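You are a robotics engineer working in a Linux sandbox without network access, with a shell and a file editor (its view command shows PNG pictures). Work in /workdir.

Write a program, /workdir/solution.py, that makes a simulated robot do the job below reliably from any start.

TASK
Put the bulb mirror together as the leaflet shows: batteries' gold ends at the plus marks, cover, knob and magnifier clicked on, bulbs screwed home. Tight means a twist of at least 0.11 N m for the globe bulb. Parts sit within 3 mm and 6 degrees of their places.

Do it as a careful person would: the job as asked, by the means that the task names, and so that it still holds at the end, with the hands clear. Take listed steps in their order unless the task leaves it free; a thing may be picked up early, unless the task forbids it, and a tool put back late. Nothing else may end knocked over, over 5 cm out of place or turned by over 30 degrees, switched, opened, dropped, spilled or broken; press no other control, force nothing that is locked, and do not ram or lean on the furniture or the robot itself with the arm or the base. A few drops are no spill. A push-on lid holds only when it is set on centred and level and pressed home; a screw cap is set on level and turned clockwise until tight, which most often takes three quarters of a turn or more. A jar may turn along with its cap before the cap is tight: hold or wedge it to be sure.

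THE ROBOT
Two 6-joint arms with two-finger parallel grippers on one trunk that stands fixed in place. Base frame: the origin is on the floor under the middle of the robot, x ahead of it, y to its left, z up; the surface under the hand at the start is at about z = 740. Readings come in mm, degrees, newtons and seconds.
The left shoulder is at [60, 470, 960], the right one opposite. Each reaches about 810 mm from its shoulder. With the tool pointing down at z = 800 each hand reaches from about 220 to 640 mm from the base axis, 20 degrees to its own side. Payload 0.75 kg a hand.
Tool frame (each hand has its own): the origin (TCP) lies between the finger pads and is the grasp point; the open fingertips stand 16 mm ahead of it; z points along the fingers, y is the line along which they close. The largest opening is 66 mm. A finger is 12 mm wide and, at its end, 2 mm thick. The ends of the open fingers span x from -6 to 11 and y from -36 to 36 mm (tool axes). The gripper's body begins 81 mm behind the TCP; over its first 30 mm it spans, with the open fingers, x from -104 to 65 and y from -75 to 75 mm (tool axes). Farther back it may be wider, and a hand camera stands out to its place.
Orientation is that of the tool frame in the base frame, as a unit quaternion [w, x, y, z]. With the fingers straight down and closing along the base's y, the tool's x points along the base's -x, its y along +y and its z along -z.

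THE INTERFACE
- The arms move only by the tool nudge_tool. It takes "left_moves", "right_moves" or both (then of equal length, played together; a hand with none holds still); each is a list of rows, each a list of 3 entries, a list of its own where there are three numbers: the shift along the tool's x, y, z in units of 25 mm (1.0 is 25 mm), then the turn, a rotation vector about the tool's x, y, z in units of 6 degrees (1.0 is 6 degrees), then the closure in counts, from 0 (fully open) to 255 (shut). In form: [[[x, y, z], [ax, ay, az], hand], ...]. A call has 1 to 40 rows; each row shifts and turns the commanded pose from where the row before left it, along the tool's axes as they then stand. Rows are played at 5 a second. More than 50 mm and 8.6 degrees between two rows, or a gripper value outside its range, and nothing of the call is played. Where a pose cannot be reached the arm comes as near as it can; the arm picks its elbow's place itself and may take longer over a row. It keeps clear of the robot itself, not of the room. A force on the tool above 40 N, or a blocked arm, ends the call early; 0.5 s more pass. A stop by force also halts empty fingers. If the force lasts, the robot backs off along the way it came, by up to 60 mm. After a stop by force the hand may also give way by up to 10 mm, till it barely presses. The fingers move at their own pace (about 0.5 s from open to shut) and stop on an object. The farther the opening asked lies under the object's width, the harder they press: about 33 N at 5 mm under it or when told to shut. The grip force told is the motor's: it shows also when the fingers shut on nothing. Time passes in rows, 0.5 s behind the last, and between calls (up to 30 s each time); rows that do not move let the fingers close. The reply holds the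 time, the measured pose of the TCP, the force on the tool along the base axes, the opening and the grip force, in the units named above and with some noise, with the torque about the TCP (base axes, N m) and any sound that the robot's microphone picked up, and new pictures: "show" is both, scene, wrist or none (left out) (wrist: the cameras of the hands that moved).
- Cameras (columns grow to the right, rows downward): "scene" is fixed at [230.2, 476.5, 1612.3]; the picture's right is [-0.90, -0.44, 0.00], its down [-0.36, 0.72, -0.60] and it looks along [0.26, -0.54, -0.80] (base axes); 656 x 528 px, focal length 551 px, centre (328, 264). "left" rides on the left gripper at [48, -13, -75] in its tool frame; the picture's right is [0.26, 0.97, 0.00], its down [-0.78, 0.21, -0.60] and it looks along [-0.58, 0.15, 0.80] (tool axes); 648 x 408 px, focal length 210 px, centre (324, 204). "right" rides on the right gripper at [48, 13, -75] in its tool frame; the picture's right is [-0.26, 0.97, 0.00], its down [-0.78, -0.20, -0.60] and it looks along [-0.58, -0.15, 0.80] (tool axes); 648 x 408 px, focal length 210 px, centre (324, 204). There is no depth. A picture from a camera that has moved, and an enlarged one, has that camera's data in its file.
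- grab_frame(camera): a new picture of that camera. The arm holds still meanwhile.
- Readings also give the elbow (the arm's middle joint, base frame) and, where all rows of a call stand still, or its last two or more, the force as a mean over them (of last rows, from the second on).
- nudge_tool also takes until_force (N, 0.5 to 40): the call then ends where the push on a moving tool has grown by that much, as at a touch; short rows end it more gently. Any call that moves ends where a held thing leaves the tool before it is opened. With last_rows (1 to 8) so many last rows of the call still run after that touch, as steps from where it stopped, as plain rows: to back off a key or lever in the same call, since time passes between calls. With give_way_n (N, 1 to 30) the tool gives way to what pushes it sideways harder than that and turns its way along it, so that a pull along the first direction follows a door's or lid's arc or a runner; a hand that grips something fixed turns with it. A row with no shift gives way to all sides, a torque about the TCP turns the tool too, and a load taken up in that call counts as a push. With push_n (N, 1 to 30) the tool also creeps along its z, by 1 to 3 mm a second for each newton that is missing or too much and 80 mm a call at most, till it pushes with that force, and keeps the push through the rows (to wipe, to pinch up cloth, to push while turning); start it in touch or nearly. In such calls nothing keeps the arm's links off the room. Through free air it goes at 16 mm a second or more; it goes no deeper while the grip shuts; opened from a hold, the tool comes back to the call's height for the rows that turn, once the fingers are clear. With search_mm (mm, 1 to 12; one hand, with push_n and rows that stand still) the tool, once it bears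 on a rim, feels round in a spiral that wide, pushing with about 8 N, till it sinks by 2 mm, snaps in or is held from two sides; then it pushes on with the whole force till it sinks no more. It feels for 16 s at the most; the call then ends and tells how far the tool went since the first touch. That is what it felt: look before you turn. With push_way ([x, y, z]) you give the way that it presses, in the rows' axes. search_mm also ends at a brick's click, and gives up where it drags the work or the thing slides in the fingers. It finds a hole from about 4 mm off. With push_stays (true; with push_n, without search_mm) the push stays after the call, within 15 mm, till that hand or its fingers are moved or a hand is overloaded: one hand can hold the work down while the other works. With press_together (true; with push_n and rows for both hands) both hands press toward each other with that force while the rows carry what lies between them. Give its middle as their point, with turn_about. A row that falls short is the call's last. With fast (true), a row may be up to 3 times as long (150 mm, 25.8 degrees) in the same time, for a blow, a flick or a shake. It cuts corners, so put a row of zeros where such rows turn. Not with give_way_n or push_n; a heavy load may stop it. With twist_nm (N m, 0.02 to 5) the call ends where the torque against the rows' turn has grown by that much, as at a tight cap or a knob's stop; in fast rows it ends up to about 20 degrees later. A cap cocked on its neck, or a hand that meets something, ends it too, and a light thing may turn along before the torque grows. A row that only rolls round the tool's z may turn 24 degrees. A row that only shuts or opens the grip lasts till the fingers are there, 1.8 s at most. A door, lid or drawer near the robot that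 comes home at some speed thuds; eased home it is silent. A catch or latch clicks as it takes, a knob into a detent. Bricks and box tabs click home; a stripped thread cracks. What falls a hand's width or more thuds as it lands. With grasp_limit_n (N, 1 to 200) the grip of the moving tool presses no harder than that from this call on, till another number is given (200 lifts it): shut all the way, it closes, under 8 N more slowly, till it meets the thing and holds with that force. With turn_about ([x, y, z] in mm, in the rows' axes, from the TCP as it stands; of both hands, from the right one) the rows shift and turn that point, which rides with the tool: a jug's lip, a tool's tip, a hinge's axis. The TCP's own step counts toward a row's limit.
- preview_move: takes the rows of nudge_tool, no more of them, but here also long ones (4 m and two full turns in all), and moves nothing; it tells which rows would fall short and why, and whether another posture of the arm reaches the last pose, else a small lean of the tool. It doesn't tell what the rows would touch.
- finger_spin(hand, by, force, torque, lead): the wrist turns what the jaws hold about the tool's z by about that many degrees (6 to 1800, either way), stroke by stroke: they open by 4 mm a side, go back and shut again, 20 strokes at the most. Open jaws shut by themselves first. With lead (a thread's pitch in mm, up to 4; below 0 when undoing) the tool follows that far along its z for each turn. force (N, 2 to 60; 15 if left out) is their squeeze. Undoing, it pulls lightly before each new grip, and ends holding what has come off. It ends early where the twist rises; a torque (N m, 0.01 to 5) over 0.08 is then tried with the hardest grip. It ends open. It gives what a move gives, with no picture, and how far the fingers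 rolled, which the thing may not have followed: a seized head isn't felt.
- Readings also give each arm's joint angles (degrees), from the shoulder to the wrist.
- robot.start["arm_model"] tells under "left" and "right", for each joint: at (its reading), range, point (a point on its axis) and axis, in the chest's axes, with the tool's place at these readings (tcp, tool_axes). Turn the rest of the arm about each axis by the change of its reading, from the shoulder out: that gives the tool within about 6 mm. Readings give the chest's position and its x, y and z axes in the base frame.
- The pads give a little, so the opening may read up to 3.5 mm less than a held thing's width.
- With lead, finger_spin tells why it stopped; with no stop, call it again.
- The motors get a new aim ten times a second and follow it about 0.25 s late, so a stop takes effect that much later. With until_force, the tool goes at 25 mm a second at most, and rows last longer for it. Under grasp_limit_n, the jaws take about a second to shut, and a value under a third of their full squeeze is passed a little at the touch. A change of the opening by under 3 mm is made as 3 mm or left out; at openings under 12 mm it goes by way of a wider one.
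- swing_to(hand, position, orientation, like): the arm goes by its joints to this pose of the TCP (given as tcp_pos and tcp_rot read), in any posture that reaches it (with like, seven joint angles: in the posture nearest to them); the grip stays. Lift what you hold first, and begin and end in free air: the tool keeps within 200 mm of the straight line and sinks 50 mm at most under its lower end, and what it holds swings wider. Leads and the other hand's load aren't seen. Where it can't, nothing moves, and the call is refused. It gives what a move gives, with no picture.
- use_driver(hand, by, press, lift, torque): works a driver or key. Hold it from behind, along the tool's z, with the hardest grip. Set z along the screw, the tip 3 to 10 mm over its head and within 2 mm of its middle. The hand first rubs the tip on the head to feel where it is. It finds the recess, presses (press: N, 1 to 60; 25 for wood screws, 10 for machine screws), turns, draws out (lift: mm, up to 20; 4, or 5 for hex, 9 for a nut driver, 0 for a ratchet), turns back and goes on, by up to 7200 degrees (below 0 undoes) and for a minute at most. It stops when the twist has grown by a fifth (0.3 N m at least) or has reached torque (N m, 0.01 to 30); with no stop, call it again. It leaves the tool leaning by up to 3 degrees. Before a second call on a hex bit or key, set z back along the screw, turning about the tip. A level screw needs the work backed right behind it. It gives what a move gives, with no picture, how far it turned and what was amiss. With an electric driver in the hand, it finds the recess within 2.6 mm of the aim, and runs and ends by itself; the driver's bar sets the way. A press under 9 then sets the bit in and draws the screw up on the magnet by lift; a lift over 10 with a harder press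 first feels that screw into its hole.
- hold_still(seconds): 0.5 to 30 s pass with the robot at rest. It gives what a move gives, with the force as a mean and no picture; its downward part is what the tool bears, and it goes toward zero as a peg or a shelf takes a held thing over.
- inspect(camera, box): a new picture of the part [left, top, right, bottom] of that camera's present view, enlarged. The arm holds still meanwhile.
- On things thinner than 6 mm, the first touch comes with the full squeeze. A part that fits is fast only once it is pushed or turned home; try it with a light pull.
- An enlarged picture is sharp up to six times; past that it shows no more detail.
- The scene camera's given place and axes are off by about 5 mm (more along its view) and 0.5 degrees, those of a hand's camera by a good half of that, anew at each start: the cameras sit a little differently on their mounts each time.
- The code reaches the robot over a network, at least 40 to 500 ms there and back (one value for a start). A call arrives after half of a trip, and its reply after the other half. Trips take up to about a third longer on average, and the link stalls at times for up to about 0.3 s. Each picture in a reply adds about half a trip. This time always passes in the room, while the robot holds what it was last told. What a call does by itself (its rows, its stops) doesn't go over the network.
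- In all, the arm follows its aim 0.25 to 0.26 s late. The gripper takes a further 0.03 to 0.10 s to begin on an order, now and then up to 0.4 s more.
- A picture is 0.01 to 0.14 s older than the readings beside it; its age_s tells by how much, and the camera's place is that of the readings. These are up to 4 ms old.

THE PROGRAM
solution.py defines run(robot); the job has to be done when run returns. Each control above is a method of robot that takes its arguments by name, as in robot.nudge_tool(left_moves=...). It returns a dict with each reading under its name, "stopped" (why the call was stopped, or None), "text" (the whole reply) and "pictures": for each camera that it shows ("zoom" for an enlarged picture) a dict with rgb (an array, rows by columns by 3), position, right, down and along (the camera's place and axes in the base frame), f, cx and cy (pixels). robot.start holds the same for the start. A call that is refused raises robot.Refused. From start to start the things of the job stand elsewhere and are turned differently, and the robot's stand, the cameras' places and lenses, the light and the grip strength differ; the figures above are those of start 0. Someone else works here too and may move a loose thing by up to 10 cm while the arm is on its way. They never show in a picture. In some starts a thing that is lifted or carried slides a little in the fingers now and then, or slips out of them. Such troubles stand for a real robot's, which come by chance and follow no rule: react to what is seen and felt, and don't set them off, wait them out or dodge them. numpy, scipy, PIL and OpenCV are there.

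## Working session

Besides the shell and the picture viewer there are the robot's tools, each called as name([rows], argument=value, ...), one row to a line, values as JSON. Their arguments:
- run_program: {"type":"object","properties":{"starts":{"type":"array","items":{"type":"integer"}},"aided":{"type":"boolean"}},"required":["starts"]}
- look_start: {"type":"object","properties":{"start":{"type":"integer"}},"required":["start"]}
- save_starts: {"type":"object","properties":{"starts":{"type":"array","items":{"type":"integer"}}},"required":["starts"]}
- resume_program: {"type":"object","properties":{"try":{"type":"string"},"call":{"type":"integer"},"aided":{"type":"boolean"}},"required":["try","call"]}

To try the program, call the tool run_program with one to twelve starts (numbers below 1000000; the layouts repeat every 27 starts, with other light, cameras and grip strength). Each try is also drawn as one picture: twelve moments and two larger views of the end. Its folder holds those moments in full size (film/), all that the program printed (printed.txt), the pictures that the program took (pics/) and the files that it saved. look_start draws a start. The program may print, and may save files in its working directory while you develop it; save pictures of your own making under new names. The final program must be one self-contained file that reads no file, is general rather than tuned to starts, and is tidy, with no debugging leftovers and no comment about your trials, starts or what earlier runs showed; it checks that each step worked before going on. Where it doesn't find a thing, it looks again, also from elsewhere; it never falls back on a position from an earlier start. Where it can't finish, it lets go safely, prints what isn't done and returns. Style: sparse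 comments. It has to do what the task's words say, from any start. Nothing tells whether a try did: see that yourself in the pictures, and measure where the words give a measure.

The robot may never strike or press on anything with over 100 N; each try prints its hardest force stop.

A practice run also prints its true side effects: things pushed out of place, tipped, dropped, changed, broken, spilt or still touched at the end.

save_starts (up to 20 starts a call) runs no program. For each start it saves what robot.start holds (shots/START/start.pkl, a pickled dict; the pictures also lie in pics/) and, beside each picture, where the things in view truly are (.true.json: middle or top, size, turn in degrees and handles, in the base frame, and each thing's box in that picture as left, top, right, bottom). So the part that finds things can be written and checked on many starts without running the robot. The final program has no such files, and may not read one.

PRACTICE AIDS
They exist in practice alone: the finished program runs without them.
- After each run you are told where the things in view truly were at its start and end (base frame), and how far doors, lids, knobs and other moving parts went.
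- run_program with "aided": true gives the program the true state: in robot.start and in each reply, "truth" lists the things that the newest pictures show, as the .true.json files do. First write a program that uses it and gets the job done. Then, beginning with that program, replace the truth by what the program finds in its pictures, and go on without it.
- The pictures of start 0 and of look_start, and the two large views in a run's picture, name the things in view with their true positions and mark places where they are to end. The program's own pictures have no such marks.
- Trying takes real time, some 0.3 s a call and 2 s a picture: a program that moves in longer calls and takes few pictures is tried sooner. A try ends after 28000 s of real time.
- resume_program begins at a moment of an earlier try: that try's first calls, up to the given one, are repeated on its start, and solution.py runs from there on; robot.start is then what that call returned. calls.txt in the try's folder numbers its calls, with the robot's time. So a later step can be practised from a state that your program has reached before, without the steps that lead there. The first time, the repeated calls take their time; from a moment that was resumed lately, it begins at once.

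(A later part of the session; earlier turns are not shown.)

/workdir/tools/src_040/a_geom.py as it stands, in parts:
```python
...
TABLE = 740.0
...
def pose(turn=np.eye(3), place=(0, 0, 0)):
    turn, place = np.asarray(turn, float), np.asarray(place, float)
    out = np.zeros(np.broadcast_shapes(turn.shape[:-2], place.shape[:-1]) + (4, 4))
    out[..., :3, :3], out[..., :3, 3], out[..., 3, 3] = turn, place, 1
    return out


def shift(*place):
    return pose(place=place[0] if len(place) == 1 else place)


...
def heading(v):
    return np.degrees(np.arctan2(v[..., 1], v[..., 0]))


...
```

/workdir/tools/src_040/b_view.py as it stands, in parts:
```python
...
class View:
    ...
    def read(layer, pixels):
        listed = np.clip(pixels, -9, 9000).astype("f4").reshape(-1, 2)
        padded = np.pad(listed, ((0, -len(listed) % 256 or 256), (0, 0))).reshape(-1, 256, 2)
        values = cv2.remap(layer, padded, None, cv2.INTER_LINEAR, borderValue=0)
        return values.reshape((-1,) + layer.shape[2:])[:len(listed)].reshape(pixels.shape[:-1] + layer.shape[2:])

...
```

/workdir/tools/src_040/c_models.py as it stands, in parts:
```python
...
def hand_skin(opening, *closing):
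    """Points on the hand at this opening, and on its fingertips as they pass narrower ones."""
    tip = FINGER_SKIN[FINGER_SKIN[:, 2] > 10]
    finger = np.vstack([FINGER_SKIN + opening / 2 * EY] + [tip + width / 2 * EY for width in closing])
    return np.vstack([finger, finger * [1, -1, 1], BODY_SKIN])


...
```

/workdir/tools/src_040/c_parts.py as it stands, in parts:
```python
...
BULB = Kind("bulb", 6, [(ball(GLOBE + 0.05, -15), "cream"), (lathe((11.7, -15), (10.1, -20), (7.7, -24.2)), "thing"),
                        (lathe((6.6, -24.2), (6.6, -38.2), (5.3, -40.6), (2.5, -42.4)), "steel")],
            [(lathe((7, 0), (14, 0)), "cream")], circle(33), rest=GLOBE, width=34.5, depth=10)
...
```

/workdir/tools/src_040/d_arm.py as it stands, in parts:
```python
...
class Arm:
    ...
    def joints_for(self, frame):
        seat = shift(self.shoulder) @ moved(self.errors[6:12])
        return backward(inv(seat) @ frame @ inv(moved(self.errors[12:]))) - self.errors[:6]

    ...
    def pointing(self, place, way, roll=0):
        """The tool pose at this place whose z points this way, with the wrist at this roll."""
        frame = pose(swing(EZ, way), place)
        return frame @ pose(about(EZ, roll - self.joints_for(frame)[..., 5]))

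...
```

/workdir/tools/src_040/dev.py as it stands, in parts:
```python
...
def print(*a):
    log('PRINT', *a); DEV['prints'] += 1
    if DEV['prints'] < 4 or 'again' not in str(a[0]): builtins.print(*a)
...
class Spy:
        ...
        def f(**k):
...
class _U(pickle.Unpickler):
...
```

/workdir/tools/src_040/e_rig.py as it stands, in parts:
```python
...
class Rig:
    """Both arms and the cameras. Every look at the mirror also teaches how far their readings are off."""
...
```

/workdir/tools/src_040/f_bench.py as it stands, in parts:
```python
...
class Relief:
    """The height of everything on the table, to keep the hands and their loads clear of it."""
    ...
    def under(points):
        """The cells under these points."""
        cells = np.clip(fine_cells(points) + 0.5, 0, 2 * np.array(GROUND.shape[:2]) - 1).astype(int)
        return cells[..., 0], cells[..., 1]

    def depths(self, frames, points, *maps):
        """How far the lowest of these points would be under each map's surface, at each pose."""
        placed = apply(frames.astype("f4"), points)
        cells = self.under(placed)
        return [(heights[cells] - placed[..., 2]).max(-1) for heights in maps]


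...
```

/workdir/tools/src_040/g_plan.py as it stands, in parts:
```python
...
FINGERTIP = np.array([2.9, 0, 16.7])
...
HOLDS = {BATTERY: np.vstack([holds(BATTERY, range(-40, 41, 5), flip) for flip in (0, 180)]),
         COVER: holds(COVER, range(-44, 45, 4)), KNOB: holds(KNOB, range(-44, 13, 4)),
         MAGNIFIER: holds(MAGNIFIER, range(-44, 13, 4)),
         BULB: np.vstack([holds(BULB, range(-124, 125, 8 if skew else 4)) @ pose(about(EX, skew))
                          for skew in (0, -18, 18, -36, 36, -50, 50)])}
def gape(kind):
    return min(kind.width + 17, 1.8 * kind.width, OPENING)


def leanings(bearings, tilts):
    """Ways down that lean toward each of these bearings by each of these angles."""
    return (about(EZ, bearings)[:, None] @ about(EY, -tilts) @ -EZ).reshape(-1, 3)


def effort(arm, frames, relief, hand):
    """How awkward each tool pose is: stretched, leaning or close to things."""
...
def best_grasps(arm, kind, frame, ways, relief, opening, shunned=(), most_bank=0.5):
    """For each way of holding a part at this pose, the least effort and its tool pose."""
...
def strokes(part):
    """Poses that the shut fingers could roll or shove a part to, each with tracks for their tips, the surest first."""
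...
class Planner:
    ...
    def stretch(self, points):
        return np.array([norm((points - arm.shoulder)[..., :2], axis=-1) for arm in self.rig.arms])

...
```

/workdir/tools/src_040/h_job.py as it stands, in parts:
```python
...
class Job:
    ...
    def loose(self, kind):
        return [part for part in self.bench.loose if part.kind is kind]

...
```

```bash
cd /workdir; sed -n 672,700p runs/042_start1027/calls.txt | tr '\n' ';'; echo; grep -n "inspect" runs/042_start1027/calls.txt | awk -F'[: ]' '$1>640 && $1<740{printf $1" "}'; echo; for r in 043_start1027 043_start82 043_start109 043_start136; do echo == $r; n=$(grep -n "pickup.*\[7[3-9][0-9]" runs/$r/log.txt | head -1 | cut -d: -f1); sed -n "$n,+17p" runs/$r/log.txt | cut -c1-150; done
```

```text
672 1081.4 s nudge_tool;673 1082.4 s nudge_tool;674 1083.4 s nudge_tool;675 1084.8 s nudge_tool;676 1085.6 s swing_to;677 1087.5 s nudge_tool;678 1087.8 s inspect;679 1090.6 s nudge_tool;680 1093.8 s nudge_tool;681 1099.4 s nudge_tool;682 1099.5 s inspect;683 1101.1 s nudge_tool;684 1103.5 s nudge_tool;685 1104.3 s nudge_tool;686 1105.1 s nudge_tool;687 1105.9 s nudge_tool;688 1106.7 s nudge_tool;689 1107.5 s nudge_tool;690 1108.3 s nudge_tool;691 1109.0 s nudge_tool;692 1111.8 s nudge_tool;693 1113.2 s nudge_tool;694 1114.4 s nudge_tool;695 1119.4 s nudge_tool;696 1120.4 s nudge_tool;697 1125.8 s nudge_tool;698 1128.9 s nudge_tool;699 1133.7 s nudge_tool;700 1136.0 s nudge_tool;
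643 649 656 662 669 678 682 724 727 732 737 
== 043_start1027
[675 1102] pickup right bulb 3 cost 99.5 right [764.5 313.3 759.1] tilt 54 q [40. 93. 178. 52. 88. 30.]
[675 1102] STROKE_OUT left 
[677 1110] loose bu(765,314)
[678 1110] fit bulb share 0.55 hits 96 change [0.3 -0.8 -0. -0. 0.1 -0.2] true-est [0.3 2.5 -1.5] tilt 72/75
[684 1118] settle x4 z 785.6 elbow 149 tilt 52 off [-0.1 0.3 -0.2] F [-8.9 2. 2.7] w 0.0
[687 1120] lower x3 z 775.6 elbow 151 tilt 52 off [2.1 -0.1 4.4] F [-4.2 0.6 2.5] w 0.0
[689 1125] SEARCH_ROUND left 
[691 1132] loose bu(757,310)
[691 1132] FETCH right bulb 3
[691 1132] pickup right bulb 3 cost 99.5 right [757.5 310.4 757.8] tilt 52 q [40. 93. 178. 50. 88. 32.]
[691 1132] STROKE_OUT left 
[693 1138] loose bu(756,310)
[694 1138] fit bulb share 0.59 hits 111 change [-1.9 -0. -0. -0.2 0.1 -0.1] true-est [0.1 2.5 -0.7] tilt 73/74
[700 1145] settle x4 z 784.8 elbow 151 tilt 48 off [-0.1 0. -0.5] F [-7.8 2.4 2.7] w 0.0
[703 1147] lower x3 z 774.8 elbow 152 tilt 48 off [1.7 0.5 5.1] F [-7.2 2.4 3.7] w 0.0
[705 1152] SEARCH_ROUND left 
[707 1156] loose bu(680,255)
[707 1156] FETCH right bulb 3
== 043_start82
[782 1393] pickup right bulb 3 cost 99.5 right [762.5 313.7 758.5] tilt 53 q [40. 93. 178. 51. 91. 29.]
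[782 1393] STROKE_OUT left 
[785 1406] loose bu(762,314)
[786 1406] fit bulb share 0.59 hits 110 change [-4.9 2.1 -0. -0.3 0.3 3.1] true-est [-0.5 3.3 -1.8] tilt 72/75
[792 1415] settle x4 z 785.7 elbow 150 tilt 52 off [-0.1 -0.7 1.3] F [1.7 -0.2 0.5] w 0.0
[794 1417] lower x2 z 775.7 elbow 150 tilt 52 off [1.3 0. 8. ] F [-1. 0.3 1.8] w 0.0
[796 1421] SEARCH_ROUND left 
[798 1427] loose bu(763,307)
[798 1427] FETCH right bulb 3
[798 1427] pickup right bulb 3 cost 99.5 right [763. 307.3 758.1] tilt 53 q [40. 93. 178. 51. 87. 32.]
[798 1427] STROKE_OUT left 
[800 1434] loose bu(762,306)
[801 1434] fit bulb share 0.62 hits 110 change [0.7 -5.6 -0. 0.5 0.5 0.3] true-est [-1.1 2.3 0.5] tilt 73/66
[807 1443] settle x4 z 785.1 elbow 143 tilt 56 off [-0.4 -0.2 -0.5] F [-6.1 1.6 2.7] w 0.0
[810 1446] lower x3 z 775.1 elbow 144 tilt 56 off [1.1 0.5 5.4] F [-4.4 1. 4.5] w 0.0
[812 1450] SEARCH_ROUND left 
[814 1456] loose bu(758,299)
[814 1456] FETCH right bulb 3
== 043_start109
[920 1663] pickup right bulb 3 cost 99.5 right [764.4 316.4 758.6] tilt 52 q [40. 93. 178. 50. 92. 28.]
[920 1663] STROKE_OUT left 
[923 1676] loose bu(764,316)
[924 1676] fit bulb share 0.59 hits 113 change [-2.4 1. -0. -1. 0.3 0.7] true-est [-0.2 -0.4 -1.4] tilt 72/73
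[930 1685] settle x4 z 785.7 elbow 150 tilt 52 off [-0.4 0.4 0. ] F [-6.6 2.2 2.2] w 0.0
[933 1688] lower x3 z 775.7 elbow 151 tilt 52 off [1.5 -0.3 5.6] F [-3.9 2.6 3.8] w 0.0
[935 1693] SEARCH_ROUND left 
[937 1699] loose bu(728,275)
[937 1699] FETCH right bulb 3
[937 1699] pickup right bulb 3 cost 8.7 left [727.6 275.4 759.2] tilt 44 q [-21. 74. 138. 35. 26. -15.]
[939 1705] loose bu(728,275)
[940 1705] fit bulb share 0.60 hits 106 change [-1.9 -4.1 -0. -0.5 0.3 0.2] true-est [-0.2 -0.7 -0.9] tilt 72/70
[940 1705] pickup right bulb 3 cost 8.8 left [727.9 275.5 759.8] tilt 38 q [-21. 78. 149. 24. 39. -9.]
[947 1717] settle x4 z 769.1 elbow 149 tilt 38 off [0.7 -1.4 0.2] F [-8.5 2.8 3.1] w 51.6
[950 1721] fit bulb held share 0.56 hits 81 change [-3.2 2.1 -2.5 -0.9 1.2 1.5] true-est [0.5 -0.7 -0.5] tilt 72/73
[950 1721] cap score 1.33 change [1.5 -1.8 -0.7] true-est [0.1 -1. 0.3] tilt 72/73
[950 1721] INSERT left right bulb 3
[950 1721] LAY_DOWN left 
== 043_start136
[701 1376] pickup right bulb 3 cost 99.5 right [766.4 313.2 758.6] tilt 51 q [40. 93. 178. 49. 91. 28.]
[701 1376] STROKE_OUT left 
[704 1390] loose bu(766,312)
[705 1390] fit bulb share 0.57 hits 98 change [-1.3 2.2 0. -0.5 0.1 -0.3] true-est [-1.1 3.9 -1.5] tilt 72/74
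[711 1401] settle x4 z 785.6 elbow 149 tilt 52 off [-1.2 2. -1.7] F [-7.5 1.9 3.1] w 0.0
[716 1408] settle x4 z 785.6 elbow 149 tilt 52 off [-0.4 1.3 -2.5] F [-5.1 1.8 1.6] w 0.0
[721 1416] settle x4 z 785.6 elbow 150 tilt 52 off [-0.4 -1.5 0.1] F [-6.1 2.1 3.2] w 0.0
[724 1420] lower x3 z 775.6 elbow 150 tilt 52 off [0.8 0.9 4.7] F [-6.8 1.5 5.2] w 0.0
[726 1425] SEARCH_ROUND left 
[728 1430] loose bu(763,306)
[728 1430] FETCH right bulb 3
[728 1430] pickup right bulb 3 cost 99.5 right [762.7 306.5 759.7] tilt 53 q [44. 94. 178. 36. 39. 79.]
[730 1465] text: nudge_tool left hand out of reach, approached as far as the arm can: row 23 (row 23: joint 2 at its end (1 is at the shoulder); short
[730 1465] loose bu(763,306)
[731 1465] fit bulb share 0.64 hits 116 change [1.3 -2.3 0. 0.3 0.1 0.2] true-est [-2.2 3.4 0.4] tilt 73/70
[731 1465] PRINT the bulb cannot be gripped as it seemed to lie; trying again
[731 1465] FETCH right bulb 3
[731 1465] pickup right bulb 3 cost 99.5 right [763.1 306.4 758.6] tilt 50 q [40. 93. 178. 48. 87. 31.]
```

```bash
cd /workdir && cat src/d_arm.py
```

```text
# ---------------------------------------------------------------- the arms

UPPER_ARM, FOREARM, HAND = 305.9, 300.0, 199.75
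OPENING, STAGE = 66.0, 3.5
# How far joint zeros, the shoulder's seat and the tool's seat may be off their readings.
ARM_DOUBT = np.array([1.2, 0.6, 0.7, 3, 1.5, 1.2, 0.3, 0.3, 0.3, 4, 3, 1.5, 0.3, 0.3, 0.3, 0.6, 0.6, 0.8])
JOINT_PLAY = np.array([0.04, 0.04, 0.06, 0.1, 0.1, 0.1])
FRICTION = np.array([0.13, 1.15, 0.27, 0.14, 0.14, 0.12])
STIFFNESS = np.array([2.3, 4.2, 5.5, 2.3, 2.0, 0.8])


class Trouble(Exception):
    pass


def forward(q):
    """Tool pose and elbow, seen from the shoulder, for swivel, shoulder, elbow, twist, bend and roll."""
    swivel = about(EZ, q[..., 0])
    elbow = UPPER_ARM * (swivel @ about(EY, q[..., 1]))[..., 2]
    forearm = swivel @ about(EY, q[..., 1] + 90 - q[..., 2])
    turn = forearm @ about(EX, q[..., 3]) @ about(EY, q[..., 4] + 90) @ about(EZ, q[..., 5])
    return pose(turn, elbow + FOREARM * forearm[..., 0] + HAND * turn[..., 2]), elbow


def backward(frame):
    wrist = frame[..., :3, 3] - HAND * frame[..., :3, 2]
    far = np.clip(norm(wrist, axis=-1), 50, UPPER_ARM + FOREARM - 0.1)
    swivel = heading(wrist)
    elbow = np.degrees(np.arccos((UPPER_ARM ** 2 + FOREARM ** 2 - far ** 2) / (2 * UPPER_ARM * FOREARM)))
    raised = np.degrees(np.arccos((UPPER_ARM ** 2 + far ** 2 - FOREARM ** 2) / (2 * UPPER_ARM * far)))
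    shoulder = angle(wrist, EZ) - raised
    turn = (about(EZ, swivel) @ about(EY, shoulder + 90 - elbow)).swapaxes(-1, -2) @ frame[..., :3, :3]
    twist, bend = np.degrees(np.arctan2(turn[..., 1, 2], -turn[..., 2, 2])), angle(turn[..., 2], EX)
    roll = heading(((about(EX, twist) @ about(EY, bend + 90)).swapaxes(-1, -2) @ turn)[..., 0])
    return np.stack([swivel, shoulder, elbow, twist, bend, roll], -1)


def leeway(q):
    """Degrees left before the first joint comes to the end of its useful range."""
    low, high = np.array([-110, -25, 50, -110, 14, -170]), np.array([110, 80.5, 163, 110, 122, 170])
    return np.minimum(q - low, high - q).min(-1)


def sag(q):
    """How far the arm's weight draws each joint off its aim."""
    reach = UPPER_ARM * math.sin(math.radians(q[1])) + FOREARM * math.sin(math.radians(q[2] - q[1]))
    return np.array([0, reach / 330, -0.3, 0, 0, 0])


def between(a, b, count):
    shares = np.arange(1, count + 1)[:, None] / count
    return pose(a[:3, :3] @ rot(shares * rotvec(inv(a) @ b)), a[:3, 3] + shares * (b - a)[:3, 3])


class Arm:
    """One arm. Poses are true ones in the base frame; joints are as the motors read them."""

    def __init__(self, robot, side):
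        self.robot, self.side, self.reading = robot, side, dict(robot.start)
        self.sign = sign = 1 if side == "left" else -1
        self.shoulder = np.add(robot.start["arm_model"][side]["point"][1], robot.start["chest position"]).round()
        self.given_mount = pose([[0.2562 * sign, -0.7757, -0.5768], [0.9666, 0.2053 * sign, 0.1531 * sign],
                                 [0, -0.5968, 0.8024]], (48.2, -12.75 * sign, -74.8))
        self.mount = self.given_mount
        self.bias = self.read("tcp_pos") - self.shoulder - self.reported(robot.start["pictures"][side])[:3, 3]
        self.errors, self.calibrated = np.zeros(18), False
        self.trim = np.zeros(6)
        self.closure, self.load, self.clicked, self.lost_at = 0, None, False, None
        self.note(robot.start)
        self.forget_aim()

    def read(self, name):
        return np.array(self.reading[f"{self.side}_{name}"], float)

    def reported(self, picture):
        return shift(-self.shoulder) @ View.given(picture) @ inv(self.given_mount)

    def note(self, reply):
        self.reading.update(reply)
        w, *xyz = self.read("tcp_rot")
        tool = pose(Rotation.from_quat([*xyz, w]).as_matrix(), self.read("tcp_pos") - self.bias - self.shoulder)

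        def misfit(q):
            frame, elbow = forward(q)
            return np.r_[step_of(inv(tool) @ frame) * [2, 2, 2, 1, 1, 1], elbow + self.shoulder - self.read("elbow")]

        q = backward(tool)
        for _ in range(2):
            q = q - np.linalg.lstsq(slopes_of(misfit, q), misfit(q), rcond=1e-3)[0]
        self.q, self.width = q, float(self.read("width"))

    def call(self, control, **arguments):
        reply = getattr(self.robot, control)(**arguments)
        self.note(reply)
        self.clicked |= bool(re.search("heard:.*(snap|click)", reply["text"]))
        if reply["stopped"] or "out of reach" in reply["text"]:
            self.forget_aim()
        if self.load and self.width < self.load.kind.width - 6:
            lost, self.load, self.lost_at = self.load, None, self.frame[:3, 3]
            raise Trouble(f"the {lost.kind.name} slipped out of the {self.side} hand")
        return reply

    def nudge(self, rows, **options):
        return self.call("nudge_tool", **{self.side + "_moves": rows}, **options)

    def still(self, count):
        return [[[0, 0, 0], [0, 0, 0], self.closure]] * count

    def frame_at(self, q, errors=None):
        errors = self.errors if errors is None else errors
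        return shift(self.shoulder) @ moved(errors[6:12]) @ forward(q + errors[:6])[0] @ moved(errors[12:])

    def joints_for(self, frame):
        seat = shift(self.shoulder) @ moved(self.errors[6:12])
        return backward(inv(seat) @ frame @ inv(moved(self.errors[12:]))) - self.errors[:6]

    @property
    def frame(self):
        return self.frame_at(self.q)

    def pointing(self, place, way, roll=0):
        """The tool pose at this place whose z points this way, with the wrist at this roll."""
        frame = pose(swing(EZ, way), place)
        return frame @ pose(about(EZ, roll - self.joints_for(frame)[..., 5]))

    def command(self, aims, rest=0, **options):
        """Plays the motors' aims as rows. A stop ends it."""
        rows = []
        for aim in aims:
            for count in range(1, 60):
                frames = forward(np.linspace(self.aim, aim, count + 1))[0]
                steps = step_of(inv(frames[:-1]) @ frames[1:])
                if norm(steps[:, :3], axis=1).max() < 8.4 and norm(steps[:, 3:], axis=1).max() < 48:
                    break
            rows += [[(step[3:] / 25).tolist(), (step[:3] / 6).tolist(), self.closure] for step in steps]
            self.aim = aim
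        rows += self.still(rest)
        show = options.pop("show", "none")
        while True:
            part, rows = rows[:40], rows[40:]
            reply = self.nudge(part, show="none" if rows else show, **options)
            if reply["stopped"] or not rows:
                return reply

    def roll(self, degrees, pace=24, rest=0, **options):
        count = int(abs(degrees) / pace) + 1
        self.aim, self.wish = np.add([self.aim, self.wish], [0, 0, 0, 0, 0, degrees])
        row = [[0, 0, 0], [0, 0, degrees / count / 6], self.closure]
        return self.nudge([row] * count + self.still(rest), **options)

    def start_from(self, q):
        self.wish, self.mark, self.way = q, q + self.trim, np.zeros(6)

    def forget_aim(self):
        self.aim, self.aim_known = self.q, False
        self.start_from(self.q)

    def renew_aim(self):
        """In free air, makes the commanded pose a known one again."""
        if not self.aim_known:
            frame = forward(self.q - sag(self.q))[0]
            x, y, z, w = Rotation.from_matrix(frame[:3, :3]).as_quat()
            place = (frame[:3, 3] + self.shoulder).tolist()
            try:
                self.call("swing_to", hand=self.side, position=place, orientation=[w, x, y, z])
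            except self.robot.Refused:
                return
            self.aim, self.aim_known, self.trim = backward(frame), True, np.zeros(6)
            self.start_from(self.q)

    def follow(self, path, ahead=0, **options):
        """Follows a path of joint angles, aiming ahead of each joint by what friction holds it back."""
        aims, self.wish = [], path[-1]
        for q in path + self.trim:
            moves = abs(q - self.mark) > FRICTION / 4
            self.way, self.mark = np.where(moves, np.sign(q - self.mark), self.way), np.where(moves, q, self.mark)
            aims.append(q - sag(q) + FRICTION * self.way)
        return self.command(np.array(aims) + ahead, **options)

    def line(self, start, goal, pace):
        step = step_of(inv(start) @ goal)
        frames = between(start, goal, int(max(norm(step[3:]) / pace, norm(step[:3]) / 5)) + 1)
        if norm(step[3:]) > 6:
            frames = np.concatenate([frames[:-1], between([start, *frames][-2], goal, 4)[[1, 2, 3]]])
        return list(self.joints_for(frames))

    def go(self, goal, pace=20, **options):
        return self.follow(self.line(self.frame_at(self.wish), goal, pace), **options)

    def rise(self, mm, **options):
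        reply = self.go(shift(0, 0, mm) @ self.frame, **options)
        self.renew_aim()
        return reply

    def travel(self, goal, relief, **options):
        """Rises clear of what stands in the way, swings over and comes straight down on the goal."""
        if not self.aim_known:
            self.rise(25)
        start, q = self.frame, self.joints_for(goal)
        count = int(max(abs(q - self.q).max() / 7, norm((goal - start)[:3, 3]) / 32)) + 1
        frames = self.frame_at(np.linspace(self.q, q, count + 1))
        points = hand_skin(self.width)
        if self.load:
            points = np.vstack([points, apply(self.load.pose, self.load.kind.hull[::7])])
        lifts = relief.depths(frames, points, np.maximum(relief.wide, TABLE + 28))[0] + (18 if self.load else 24)
        heights = frames[:, 2, 3] + np.clip(lifts, 0, 200)
        heights = np.minimum(np.maximum.accumulate(heights), np.maximum.accumulate(heights[::-1])[::-1])
        frames[:, 2, 3] = np.maximum.reduce([heights, np.r_[heights[1:], 0], np.r_[0, heights[:-1]]])
        path = self.line(start, frames[0], 25) if frames[0, 2, 3] > start[2, 3] + 1 else []
        path += list(self.joints_for(frames[1:]))
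        path += self.line(frames[-1], goal, 20) if frames[-1, 2, 3] > goal[2, 3] + 1 else []
        self.trim *= 0.7
        reply = self.follow(path, **options)
        if reply["stopped"]:
            raise Trouble(f"the {self.side} arm was stopped on its way: {reply['stopped']}")
        return reply

    def miss(self, goal, point):
        return apply(self.frame, point) - apply(goal, point)

    def descend(self, goal, point=(0, 0, 0), aiming=True):
        """Comes straight down in like stages, till the goal or a touch. Gives the sideways miss at a point of the tool.

        While it is aiming, each stage makes up for the last one's miss.
        """
        top = (self.frame_at(self.wish) - goal)[2, 3]
        for height in np.linspace(top, 0, max(round(top / STAGE), 1) + 1)[1:]:
            frame = shift(0, 0, height) @ goal
            stopped = self.go(frame)["stopped"]
            miss = self.miss(frame, point)
            if stopped or miss[2] > (6 if aiming else 3):
                break
            if aiming:
                self.trim += self.joints_for(shift(np.clip(-miss / 2, -1.5, 1.5)) @ frame) - self.joints_for(frame)
        return norm(miss[:2])

    def torques(self, q, point, force):
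        return np.degrees(force @ slopes_of(lambda x: apply(self.frame_at(x), point), q)) / 1000

    def bear(self, goal, point, force, aside=0, **options):
        """Leans down with this force, and maybe aside, on what holds a point of the tool up over its goal."""
        q = self.joints_for(shift(0, 0, self.miss(goal, point)[2]) @ goal)
        torque = self.torques(q, point, aside - force * EZ)
        self.start_from(q)
        return self.follow([q], FRICTION * np.tanh(2 * torque) + torque / STIFFNESS, **options)

    def relax(self):
        self.start_from(self.q)
        self.follow([self.q])

    def grip(self, opening, **options):
        self.closure = int(round(255 * (1 - np.clip(opening, 0, OPENING) / OPENING)))
        return self.nudge(self.still(1), **options)

    def let_go(self, opening):
        self.load = None
        self.grip(opening)
```

```bash
cd /workdir && cat > solution.py <<'EOF'
def run(robot):
    s = robot.start
    print({k: s[k] for k in ("time_s", "left_tcp_pos", "left_tcp_rot", "left_wrist_force", "left_width") if k in s})
    for cam in ("left", "scene"):
        r = robot.grab_frame(camera=cam)
        for t in r.get("truth", []):
            if t["name"] == "wash tub" or t["name"] == "globe bulb" and t["centre"][0] > 650:
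                print(cam, t["name"], t["centre"], t.get("yaw"), t.get("tilt"))
EOF
```

```text
(no output)
```

resume_program(try="042_start1027", call=691, aided=true)

```text
start 1027: the program ran to its end; ended at 1109 s after 2 calls; force stops 0; side effects: mir bulb1 is still touched; picture: runs/044_start1027/film.png
truly, at the start (base frame, mm): bulb mirror middle [523.0, -117.0, 762.0], turned -88.0 degrees; battery middle [341.0, 103.0, 747.0], turned 105.0 degrees; battery middle [488.0, 329.0, 747.0], turned -24.0 degrees; battery cover middle [441.0, 201.0, 756.0], turned -88.0 degrees; dimmer knob middle [463.0, -359.0, 753.0], turned -36.0 degrees; round magnifier middle [436.0, -557.0, 750.0], turned -30.0 degrees; globe bulb middle [754.0, 319.0, 755.0], turned -142.0 degrees; globe bulb middle [608.0, 217.0, 765.0], turned 13.0 degrees; globe bulb middle [577.0, 60.0, 755.0], turned -92.0 degrees; globe bulb middle [508.0, -345.0, 760.0], turned -154.0 degrees; globe bulb middle [477.0, -421.0, 760.0], turned -144.0 degrees; globe bulb middle [647.0, -609.0, 755.0], turned 68.0 degrees; battery tray middle [536.0, 204.0, 749.0], turned -88.0 degrees; bulb tray middle [501.0, -413.0, 749.0], turned -90.0 degrees
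truly, at the end (base frame, mm): bulb mirror middle [394.0, -126.0, 762.0], turned -100.0 degrees; battery cover middle [308.0, -81.0, 777.0], turned -100.0 degrees; dimmer knob middle [288.0, -194.0, 774.0], turned -6.0 degrees; round magnifier middle [370.0, -167.0, 777.0], turned 90.0 degrees; globe bulb middle [755.0, 321.0, 755.0], turned -147.0 degrees; globe bulb middle [375.0, -3.0, 797.0], turned 163.0 degrees; globe bulb middle [398.0, -247.0, 797.0], turned -65.0 degrees; globe bulb middle [503.0, -25.0, 797.0], turned 165.0 degrees; globe bulb middle [439.0, -14.0, 797.0], turned -85.0 degrees; globe bulb middle [462.0, -258.0, 797.0], turned 105.0 degrees; wash tub middle [690.0, 520.0, 785.0], turned -90.0 degrees; blue pyjama top middle [693.0, 529.0, 776.0], its own corners (two of the hem, then the upper outer ends) [[614.0, 525.0, 745.0], [686.0, 533.0, 745.0], [742.0, 431.0, 745.0], [638.0, 606.0, 745.0]], the middle of its top edge [777.0, 506.0, 749.0], 20% lying open; battery tray middle [537.0, 204.0, 749.0], turned -88.0 degrees; bulb tray middle [501.0, -413.0, 749.0], turned -90.0 degrees
{'time_s': 1109.0, 'left_tcp_pos': [764.3, 317.5, 792.6], 'left_tcp_rot': [0.41, 0.097, 0.892, 0.165], 'left_wrist_force': [-4.3, 2.6, 4.9], 'left_width': 0.0}
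left globe bulb [755.0, 321.0, 755.0] -147.0 75
left wash tub [690.0, 520.0, 785.0] -90.0 0
scene globe bulb [755.0, 321.0, 755.0] -147.0 75
scene wash tub [690.0, 520.0, 785.0] -90.0 0
```

resume_program(try="042_start1027", call=696, aided=true)

```text
start 1027: the program ran to its end; ended at 1121 s after 2 calls; force stops 0; side effects: none; picture: runs/045_start1027/film.png
truly, at the start (base frame, mm): bulb mirror middle [523.0, -117.0, 762.0], turned -88.0 degrees; battery middle [341.0, 103.0, 747.0], turned 105.0 degrees; battery middle [488.0, 329.0, 747.0], turned -24.0 degrees; battery cover middle [441.0, 201.0, 756.0], turned -88.0 degrees; dimmer knob middle [463.0, -359.0, 753.0], turned -36.0 degrees; round magnifier middle [436.0, -557.0, 750.0], turned -30.0 degrees; globe bulb middle [754.0, 319.0, 755.0], turned -142.0 degrees; globe bulb middle [608.0, 217.0, 765.0], turned 13.0 degrees; globe bulb middle [577.0, 60.0, 755.0], turned -92.0 degrees; globe bulb middle [508.0, -345.0, 760.0], turned -154.0 degrees; globe bulb middle [477.0, -421.0, 760.0], turned -144.0 degrees; globe bulb middle [647.0, -609.0, 755.0], turned 68.0 degrees; battery tray middle [536.0, 204.0, 749.0], turned -88.0 degrees; bulb tray middle [501.0, -413.0, 749.0], turned -90.0 degrees
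truly, at the end (base frame, mm): bulb mirror middle [394.0, -126.0, 762.0], turned -100.0 degrees; battery cover middle [308.0, -81.0, 777.0], turned -100.0 degrees; dimmer knob middle [288.0, -194.0, 774.0], turned -6.0 degrees; round magnifier middle [370.0, -167.0, 777.0], turned 90.0 degrees; globe bulb middle [754.0, 330.0, 755.0], turned 129.0 degrees; globe bulb middle [375.0, -3.0, 797.0], turned 163.0 degrees; globe bulb middle [398.0, -247.0, 797.0], turned -65.0 degrees; globe bulb middle [503.0, -25.0, 797.0], turned 165.0 degrees; globe bulb middle [439.0, -14.0, 797.0], turned -85.0 degrees; globe bulb middle [462.0, -258.0, 797.0], turned 105.0 degrees; battery tray middle [537.0, 204.0, 749.0], turned -88.0 degrees; wash tub middle [690.0, 520.0, 785.0], turned -90.0 degrees; blue pyjama top middle [693.0, 529.0, 776.0], its own corners (two of the hem, then the upper outer ends) [[614.0, 525.0, 745.0], [686.0, 533.0, 745.0], [742.0, 431.0, 745.0], [638.0, 606.0, 745.0]], the middle of its top edge [777.0, 506.0, 749.0], 20% lying open; bulb tray middle [501.0, -413.0, 749.0], turned -90.0 degrees
{'time_s': 1120.4, 'left_tcp_pos': [695.5, 275.7, 868.0], 'left_tcp_rot': [0.269, -0.484, 0.815, -0.169], 'left_wrist_force': [8.7, -3.1, -0.5], 'left_width': 66.0}
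left globe bulb [754.0, 330.0, 755.0] 129.0 72
left wash tub [690.0, 520.0, 785.0] -90.0 0
scene globe bulb [754.0, 330.0, 755.0] 129.0 72
scene wash tub [690.0, 520.0, 785.0] -90.0 0
```

```bash
cd /workdir
cat > tools/ld.py <<'EOF'
"""Loads the sources with the dev harness, and a checkpoint."""
import glob, os, sys
os.makedirs('/tmp/w', exist_ok=True); os.chdir('/tmp/w')
exec(''.join(open(f).read() for f in sorted(glob.glob('/workdir/src/[a-w]_*.py'))) + open('/workdir/src/dev.py').read())
_SPY = None
def load(run, call):
    job = _U(open(f'/workdir/runs/{run}/ck_{call}.pkl', 'rb')).load()
    job.rig.left.errors, job.rig.right.errors = job.rig.state[Rig.LEFT], job.rig.state[Rig.RIGHT]
    return job
print = builtins.print
EOF
cat > /tmp/t1.py <<'EOF'
exec(open('/workdir/tools/ld.py').read())
job=load('043_start1027',675); pl=job.planner; part=job.loose(BULB)[0]; arm=job.rig.left
print(arm.shoulder, part.place, part.pose[:3,2].round(2), pl.stretch(part.place))
relief=job.bench.relief(but=[part])
for x in (700,730,760,790,820):
    ys=np.arange(320,400,4.); P=np.c_[np.full(len(ys),x),ys,ys*0]
    print(x, (relief.close[Relief.under(P)]-TABLE).round().astype(int))
ways = leanings(heading(part.place - arm.shoulder) + np.arange(-45, 46, 6), np.arange(0, 66, 4))
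turns = np.vstack([arm.pointing(part.place, ways, roll)[:, :3, :3] for roll in range(-160, 161, 12)])
for after,tracks in strokes(part):
    print('after',after[:3,3], best_grasps(arm, BULB, after, HOLDS[BULB], relief, gape(BULB))[0].min())
    for track in tracks:
        frames = pose(turns[:, None], part.place + track) @ shift(-FINGERTIP)
        c=effort(arm, frames, relief, hand_skin(0)).max(1); f=frames[c.argmin()]
        print('  ',(part.place+track).round().tolist(), 'cost %.1f'%c.min(), 'q',arm.joints_for(f[0]).round(),'z',f[0,:3,2].round(2),'y',f[0,:3,1].round(2), np.array(relief.depths(f,hand_skin(0),relief.close,relief.near,relief.wide)).round(0).tolist())
EOF
python3 /tmp/t1.py; grep -n "def hand_skin" -A22 src/*.py | cut -d- -f3- | head -50
```

```text
src/c_models.py:71:def hand_skin(opening, *closing):
    """Points on the hand at this opening, and on its fingertips as they pass narrower ones."""
    tip = FINGER_SKIN[FINGER_SKIN[:, 2] > 10]
    finger = np.vstack([FINGER_SKIN + opening / 2 * EY] + [tip + width / 2 * EY for width in closing])
    return np.vstack([finger, finger * [1, -1, 1], BODY_SKIN])


def finger_edges(width):
    points, ways = [], []
    for side in (1, -1):
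        for a, b, count in FINGER_EDGES:
            points.append((np.linspace(a, b, count) + [0, width / 2, 0]) * [1, side, 1])
            ways.append(np.tile(unit(np.subtract(b, a)) * [side, 1, side], (count, 1)))
    return np.vstack(points), np.vstack(ways)


# The mirror, in its own frame: the origin is the middle of its top face.
MIRROR_TOP = TABLE + 26
SOCKET_TOP = 17.6
LEFT_SOCKETS = [np.array([-118.0, y, 0]) for y in (90, 25, -40)]
RIGHT_SOCKETS = [np.array([118.0, y, 0]) for y in (90, 25, -40)]
SOCKETS = LEFT_SOCKETS + RIGHT_SOCKETS
BAYS = [np.array([x, -92.0, 0]) for x in (-1.5, -58.5)]Traceback (most recent call last):
  File "/tmp/t1.py", line 2, in <module>
    job=load('043_start1027',675); pl=job.planner; part=job.loose(BULB)[0]; arm=job.rig.left
  File "<string>", line 7, in load
FileNotFoundError: [Errno 2] No such file or directory: '/workdir/runs/043_start1027/ck_675.pkl'
```

```bash
cd /workdir && ls runs/043_start1027 | head -60 | tr '\n' ' '; echo; for r in 82 109 136; do ls runs/043_start$r | grep ck_ | tr '\n' ' '; echo; done; sed -n 40,72p src/c_models.py
```

```text
calls.txt ck_0.pkl ck_107.pkl ck_124.pkl ck_127.pkl ck_14.pkl ck_140.pkl ck_159.pkl ck_162.pkl ck_176.pkl ck_191.pkl ck_206.pkl ck_21.pkl ck_219.pkl ck_234.pkl ck_249.pkl ck_262.pkl ck_276.pkl ck_337.pkl ck_34.pkl ck_352.pkl ck_366.pkl ck_410.pkl ck_423.pkl ck_438.pkl ck_47.pkl ck_482.pkl ck_496.pkl ck_510.pkl ck_558.pkl ck_572.pkl ck_578.pkl ck_590.pkl ck_60.pkl ck_603.pkl ck_617.pkl ck_667.pkl ck_691.pkl ck_707.pkl ck_723.pkl ck_736.pkl ck_74.pkl ck_742.pkl ck_744.pkl ck_757.pkl ck_771.pkl ck_8.pkl ck_91.pkl ck_94.pkl dev.pkl film film.png log.txt pics printed.txt solution.py start.pkl 
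ck_0.pkl ck_103.pkl ck_106.pkl ck_122.pkl ck_128.pkl ck_14.pkl ck_142.pkl ck_159.pkl ck_173.pkl ck_186.pkl ck_200.pkl ck_21.pkl ck_222.pkl ck_236.pkl ck_250.pkl ck_265.pkl ck_284.pkl ck_297.pkl ck_312.pkl ck_326.pkl ck_34.pkl ck_340.pkl ck_352.pkl ck_366.pkl ck_409.pkl ck_423.pkl ck_437.pkl ck_47.pkl ck_482.pkl ck_496.pkl ck_515.pkl ck_559.pkl ck_575.pkl ck_587.pkl ck_60.pkl ck_601.pkl ck_653.pkl ck_667.pkl ck_673.pkl ck_686.pkl ck_692.pkl ck_705.pkl ck_711.pkl ck_724.pkl ck_73.pkl ck_738.pkl ck_782.pkl ck_798.pkl ck_8.pkl ck_814.pkl ck_831.pkl ck_844.pkl ck_850.pkl ck_852.pkl ck_865.pkl ck_87.pkl ck_884.pkl 
ck_0.pkl ck_107.pkl ck_123.pkl ck_14.pkl ck_141.pkl ck_155.pkl ck_172.pkl ck_194.pkl ck_207.pkl ck_21.pkl ck_224.pkl ck_246.pkl ck_259.pkl ck_281.pkl ck_309.pkl ck_322.pkl ck_337.pkl ck_34.pkl ck_340.pkl ck_353.pkl ck_364.pkl ck_367.pkl ck_380.pkl ck_402.pkl ck_416.pkl ck_430.pkl ck_445.pkl ck_448.pkl ck_461.pkl ck_47.pkl ck_476.pkl ck_491.pkl ck_504.pkl ck_518.pkl ck_563.pkl ck_577.pkl ck_60.pkl ck_601.pkl ck_644.pkl ck_657.pkl ck_663.pkl ck_676.pkl ck_696.pkl ck_739.pkl ck_74.pkl ck_753.pkl ck_768.pkl ck_8.pkl ck_818.pkl ck_833.pkl ck_839.pkl ck_842.pkl ck_856.pkl ck_870.pkl ck_91.pkl ck_920.pkl ck_937.pkl ck_94.pkl ck_950.pkl ck_956.pkl ck_969.pkl ck_983.pkl 
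ck_0.pkl ck_104.pkl ck_107.pkl ck_120.pkl ck_14.pkl ck_146.pkl ck_149.pkl ck_162.pkl ck_184.pkl ck_197.pkl ck_21.pkl ck_211.pkl ck_231.pkl ck_245.pkl ck_258.pkl ck_273.pkl ck_276.pkl ck_289.pkl ck_313.pkl ck_34.pkl ck_359.pkl ck_373.pkl ck_388.pkl ck_433.pkl ck_446.pkl ck_460.pkl ck_47.pkl ck_506.pkl ck_520.pkl ck_545.pkl ck_596.pkl ck_60.pkl ck_610.pkl ck_617.pkl ck_631.pkl ck_650.pkl ck_701.pkl ck_728.pkl ck_73.pkl ck_731.pkl ck_749.pkl ck_776.pkl ck_792.pkl ck_8.pkl ck_812.pkl ck_825.pkl ck_831.pkl ck_845.pkl ck_860.pkl ck_87.pkl 

# The fingers, in the tool's frame, for the +y finger with y counted from its tip.
FINGER_EDGES = [((15.2, 17.4, -19.1), (8.3, 3.5, 14.2), 24), ((5.4, 0.05, 16.7), (0.5, 0.05, 16.7), 5),
                ((-2.9, 0.3, 13.6), (-23.2, 5.8, -44.0), 34)]
FINGER_PIECES = [np.array([(7.9, 0, 16.7), (7.9, 2.8, 16.7), (-2, 0, 16.7), (-2, 2.8, 16.7),
                           (18, 4, -30), (17.5, 22, -30), (-18, 4.5, -30), (-18, 22, -30)]),
                 np.array([(17, 4, -28), (17, 36, -26), (-18, 4.5, -30), (-18, 36, -26),
                           (24, 8, -50), (23, 50, -42), (27, 8, -80), (27, 75, -80), (-36, 7, -80), (-36, 75, -80)])]


def fingers(width):
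    return [(piece + [0, width / 2, 0]) * [1, side, 1] for piece in FINGER_PIECES for side in (1, -1)]


def skin(corners, counts):
    """A grid of points over the faces of a body with these eight corners."""
    shares = box(*[np.linspace(0, 1, count) for count in counts])
    shares = shares[((shares == 0) | (shares == 1)).any(1)]
    weights = np.stack([1 - shares, shares], -1).swapaxes(0, 1)
    return np.einsum("na,nb,nc,abcx->nx", *weights, np.reshape(corners, (2, 2, 2, 3)))


FINGER_SKIN = np.vstack([
    skin(FINGER_PIECES[0], (11, 3, 2)),
    skin(np.vstack([box((-20, 20), (4, 25), (-33,)), box((-28, 32), (6, 28), (-50,))]), (3, 3, 2)),
    skin(box((-22, 22), (6, 28), (-70, -60)), (3, 2, 2))])
BODY_SKIN = np.vstack([
    skin(box((-21, 21), (-76, 76), (-98, -73)), (3, 13, 2)), skin(box((-108, -33), (-24, 24), (-140, -96)), (6, 3, 3)),
    skin(box((30, 68), (-25, 25), (-93, -70)), (3, 4, 2)), skin(box((-38, 38), (-38, 38), (-240, -125)), (3, 3, 4))])


def hand_skin(opening, *closing):
    """Points on the hand at this opening, and on its fingertips as they pass narrower ones."""
```

```bash
cd /workdir && sed -i "s/load('043_start1027',675)/load(sys.argv[1],sys.argv[2])/" /tmp/t1.py && python3 /tmp/t1.py 043_start1027 691; python3 /tmp/t1.py 043_start109 920;  python3 /tmp/t1.py 043_start136 728
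```

```text
[ 60. 470. 960.] [757.5 310.4 757.8] [ 0.9 -0.4  0.3] [ 715.5 1046.6]
700 [ 0  0  0  0  0  0  0 92 92 92 92 92 92 92 92 92 92 92 92 99]
730 [ 0  0  0  0  0  0  0 92 92 92 92 92 92 92 92 92 92 92 92 99]
760 [ 0  0  0  0  0  0  0 92 92 92 92 92 92 92 92 92 92 92 92 99]
790 [ 0  0  0  0  0  0  0 92 92 92 92 92 92 92 92 92 92 92 92 99]
820 [ 0  0  0  0  0  0  0  0  0  0 92 92 92 92 92 92 92 92 92 92]
after [734.8 283.  757.8] 8.171411733144728
   [[770.0, 325.0, 768.0], [743.0, 293.0, 774.0]] cost 99.0 q [ -12.   87.  178.    1.   92. -159.] z [ 0.  0. -1.] y [-0.5 -0.8 -0. ] [[27.0, -31.0], [36.0, -31.0], [55.0, -8.0]]
   [[766.0, 321.0, 771.0], [747.0, 297.0, 774.0]] cost 14.6 q [-19.  80. 150.  45.  37. 138.] z [ 0.7  0.2 -0.7] y [ 0.  -1.  -0.2] [[5.0, -4.0], [58.0, -1.0], [58.0, 2.0]]
   [[765.0, 319.0, 773.0], [749.0, 300.0, 774.0]] cost 6.6 q [-18.  80. 153.  32.  37. -28.] z [ 0.7  0.1 -0.7] y [0.1 1.  0.2] [[-1.0, -7.0], [35.0, -4.0], [40.0, -4.0]]
   [[763.0, 317.0, 774.0], [750.0, 302.0, 774.0]] cost 5.2 q [-20.  80. 152.  44.  38. -41.] z [ 0.7  0.2 -0.7] y [-0.   1.   0.2] [[-2.0, -5.0], [-2.0, -5.0], [40.0, -2.0]]
after [760.4 345.8 757.8] 99.0
   [[756.0, 291.0, 768.0], [759.0, 332.0, 774.0]] cost 99.0 q [ -15.   87.  178.    1.   92. -161.] z [ 0.  0. -1.] y [-0.5 -0.8 -0. ] [[-25.0, 35.0], [-25.0, 44.0], [-25.0, 58.0]]
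   [[756.0, 296.0, 771.0], [759.0, 327.0, 774.0]] cost 99.0 q [ -14.   87.  178.    1.   92. -161.] z [ 0.  0. -1.] y [-0.5 -0.8 -0. ] [[-28.0, 26.0], [-28.0, 35.0], [3.0, 54.0]]
   [[757.0, 299.0, 773.0], [759.0, 324.0, 774.0]] cost 8.8 q [-21.  80. 152.  45.  40. -43.] z [ 0.7  0.2 -0.7] y [-0.   1.   0.2] [[-4.0, 1.0], [-4.0, 40.0], [-1.0, 49.0]]
   [[757.0, 302.0, 774.0], [758.0, 321.0, 774.0]] cost 5.0 q [-21.  80. 151.  45.  39. -43.] z [ 0.7  0.2 -0.7] y [-0.   1.   0.2] [[-5.0, -2.0], [-5.0, 1.0], [-2.0, 41.0]]
[ 60. 470. 960.] [764.4 316.4 758.6] [ 0.9 -0.3  0.3] [ 720.9 1055.7]
700 [ 0  0  0  0  0  0  0  0  0 92 92 92 92 92 92 92 92 92 92 92]
730 [ 0  0  0  0  0  0  0  0  0 92 92 92 92 92 92 92 92 92 92 92]
760 [ 0  0  0  0  0  0  0  0  0 92 92 92 92 92 92 92 92 92 92 92]
790 [ 0  0  0  0  0  0  0  0  0 92 92 92 92 92 92 92 92 92 92 92]
820 [ 0  0  0  0  0  0  0  0  0  0 92 92 92 92 92 92 92 92 92 92]
after [744.1 287.3 758.6] 7.2012372206723
   [[775.0, 332.0, 769.0], [752.0, 298.0, 775.0]] cost 99.0 q [ -11.   87.  178.    1.   92. -159.] z [ 0.  0. -1.] y [-0.5 -0.8 -0. ] [[31.0, -32.0], [40.0, -32.0], [59.0, -9.0]]
   [[772.0, 328.0, 772.0], [755.0, 302.0, 775.0]] cost 99.0 q [ -12.   87.  178.    1.   92. -159.] z [ 0.  0. -1.] y [-0.5 -0.8 -0. ] [[23.0, -32.0], [32.0, -32.0], [51.0, -1.0]]
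   [[771.0, 325.0, 774.0], [756.0, 305.0, 775.0]] cost 13.4 q [-20.  80. 147.  63.  33. -54.] z [ 0.8  0.2 -0.6] y [-0.   0.9  0.3] [[4.0, -6.0], [50.0, -1.0], [50.0, 3.0]]
   [[769.0, 323.0, 775.0], [758.0, 307.0, 775.0]] cost 5.3 q [-20.  80. 151.  52.  36. -42.] z [ 0.8  0.2 -0.6] y [0.  0.9 0.3] [[-2.0, -7.0], [-2.0, -7.0], [42.0, -2.0]]
after [764.2 351.9 758.6] 99.0
   [[764.0, 297.0, 769.0], [764.0, 338.0, 775.0]] cost 99.0 q [ -14.   87.  178.    1.   92. -161.] z [ 0.  0. -1.] y [-0.5 -0.8 -0. ] [[-26.0, 39.0], [-26.0, 48.0], [-3.0, 57.0]]
   [[764.0, 302.0, 772.0], [764.0, 333.0, 775.0]] cost 99.0 q [ -14.   87.  178.    1.   92. -161.] z [ 0.  0. -1.] y [-0.5 -0.8 -0. ] [[-29.0, 29.0], [-29.0, 39.0], [2.0, 57.0]]
   [[764.0, 305.0, 774.0], [764.0, 330.0, 775.0]] cost 99.0 q [ -13.   87.  178.    1.   92. -161.] z [ 0.  0. -1.] y [-0.5 -0.8 -0. ] [[-31.0, 25.0], [-31.0, 34.0], [9.0, 53.0]]
   [[764.0, 308.0, 775.0], [764.0, 327.0, 775.0]] cost 11.2 q [-22.  80. 147.  64.  35. -55.] z [ 0.8  0.2 -0.6] y [-0.   0.9  0.3] [[-1.0, 3.0], [-1.0, 49.0], [3.0, 49.0]]
[ 60. 470. 960.] [762.7 306.5 759.7] [ 0.1 -0.9  0.3] [ 721.5 1047.2]
700 [ 0  0  0  0  0  0  0 92 92 92 92 92 92 92 92 92 92 92 92 99]
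730 [ 0  0  0  0  0  0  0 92 92 92 92 92 92 92 92 92 92 92 92 99]
760 [ 0  0  0  0  0  0  0 92 92 92 92 92 92 92 92 92 92 92 92 99]
790 [ 0  0  0  0  0  0  0 92 92 92 92 92 92 92 92 92 92 92 92 99]
820 [ 0  0  0  0  0  0  0  0  0 92 92 92 92 92 92 92 92 92 92 92]
after [727.7 313.1 759.7] 16.233177253157194
   [[781.0, 303.0, 770.0], [741.0, 311.0, 776.0]] cost 99.0 q [ -13.   87.  178.    1.   92. -160.] z [ 0.  0. -1.] y [-0.5 -0.8 -0. ] [[-27.0, -10.0], [-4.0, 7.0], [16.0, 24.0]]
   [[776.0, 304.0, 773.0], [746.0, 310.0, 776.0]] cost 7.9 q [-20.  80. 146.  61.  28. -48.] z [ 0.8  0.1 -0.6] y [0.1 0.9 0.4] [[0.0, 2.0], [5.0, 48.0], [51.0, 48.0]]
   [[774.0, 304.0, 775.0], [749.0, 309.0, 776.0]] cost 5.7 q [-19.  80. 149.  49.  30. -38.] z [ 0.8  0.1 -0.6] y [0.1 0.9 0.3] [[-1.0, -2.0], [-1.0, 42.0], [43.0, 42.0]]
   [[771.0, 305.0, 776.0], [752.0, 309.0, 776.0]] cost 4.5 q [-19.  79. 147.  50.  30. -39.] z [ 0.8  0.1 -0.6] y [0.1 0.9 0.3] [[-2.0, -2.0], [-2.0, 42.0], [42.0, 42.0]]
after [795.2 321.1 759.7] 99.0
   [[745.0, 299.0, 770.0], [783.0, 316.0, 776.0]] cost 99.0 q [ -14.   87.  178.    1.   92. -161.] z [ 0.  0. -1.] y [-0.5 -0.8 -0. ] [[-27.0, 7.0], [-27.0, 14.0], [4.0, 33.0]]
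   [[750.0, 301.0, 773.0], [778.0, 313.0, 776.0]] cost 99.0 q [ -14.   87.  178.    1.   92. -161.] z [ 0.  0. -1.] y [-0.5 -0.8 -0. ] [[-30.0, -2.0], [-30.0, 10.0], [10.0, 28.0]]
   [[753.0, 302.0, 775.0], [775.0, 312.0, 776.0]] cost 6.3 q [-20.  74. 138.  58.  27. -49.] z [ 0.8  0.1 -0.6] y [0.1 0.9 0.3] [[-5.0, -2.0], [-1.0, 42.0], [43.0, 42.0]]
   [[755.0, 303.0, 776.0], [773.0, 311.0, 776.0]] cost 5.9 q [-20.  75. 139.  57.  28. -47.] z [ 0.8  0.1 -0.6] y [0.1 0.9 0.3] [[-6.0, -2.0], [-2.0, 42.0], [42.0, 42.0]]
```

```bash
cd /workdir && ls runs/044_start1027/pics | tail -8; python3 - <<'EOF'
import pickle
D=pickle.load(open('runs/043_start1027/dev.pkl','rb'))
for n,name,k,r in D['rec']:
    if 683<=n<=689 or 699<=n<=705: print(n,name,r.get('left_tcp_pos'),r.get('left_tcp_rot'),r.get('left_wrist_force'))
EOF
f=$(ls runs/044_start1027/pics/*_left.png | tail -1); python3 -c "
import cv2;im=cv2.imread('$f');cv2.imwrite('m.png',cv2.resize(im[60:300,170:480],None,fx=3,fy=3,interpolation=cv2.INTER_CUBIC))"
```

```text
749_left.json
749_left.png
750_scene.json
750_scene.png
683 nudge_tool [757.8, 315.1, 797.4] [0.149, 0.725, 0.53, 0.413] [-7.6, 2.7, 3.2]
684 nudge_tool [759.5, 315.4, 793.7] [0.15, 0.725, 0.529, 0.414] [-8.9, 2.0, 2.7]
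685 nudge_tool [760.8, 314.9, 791.9] [0.151, 0.725, 0.529, 0.415] [-8.2, 3.4, 2.2]
686 nudge_tool [761.4, 314.8, 788.7] [0.15, 0.725, 0.53, 0.414] [-7.6, 2.7, 2.3]
687 nudge_tool [761.6, 314.9, 788.2] [0.151, 0.724, 0.53, 0.415] [-4.2, 0.6, 2.5]
688 nudge_tool [750.3, 298.6, 786.1] [0.155, 0.725, 0.526, 0.417] [9.1, -3.4, -2.7]
689 nudge_tool [750.5, 297.6, 811.5] [0.152, 0.727, 0.526, 0.414] [2.1, -1.2, -2.6]
699 nudge_tool [753.3, 313.9, 801.7] [0.385, 0.046, 0.912, 0.133] [-7.0, 2.5, 2.5]
700 nudge_tool [754.2, 313.8, 796.8] [0.384, 0.046, 0.913, 0.133] [-7.8, 2.4, 2.7]
701 nudge_tool [754.6, 313.7, 795.2] [0.385, 0.046, 0.912, 0.133] [-5.7, 2.6, 2.2]
702 nudge_tool [754.9, 314.3, 792.8] [0.386, 0.046, 0.912, 0.133] [-7.6, 2.8, 2.7]
703 nudge_tool [756.0, 314.2, 792.3] [0.388, 0.046, 0.911, 0.134] [-7.2, 2.4, 3.7]
704 nudge_tool [742.7, 298.6, 783.6] [0.386, 0.048, 0.912, 0.133] [9.3, -3.3, -2.8]
705 nudge_tool [741.6, 298.1, 808.0] [0.382, 0.047, 0.913, 0.134] [-1.1, 0.0, -3.2]
```

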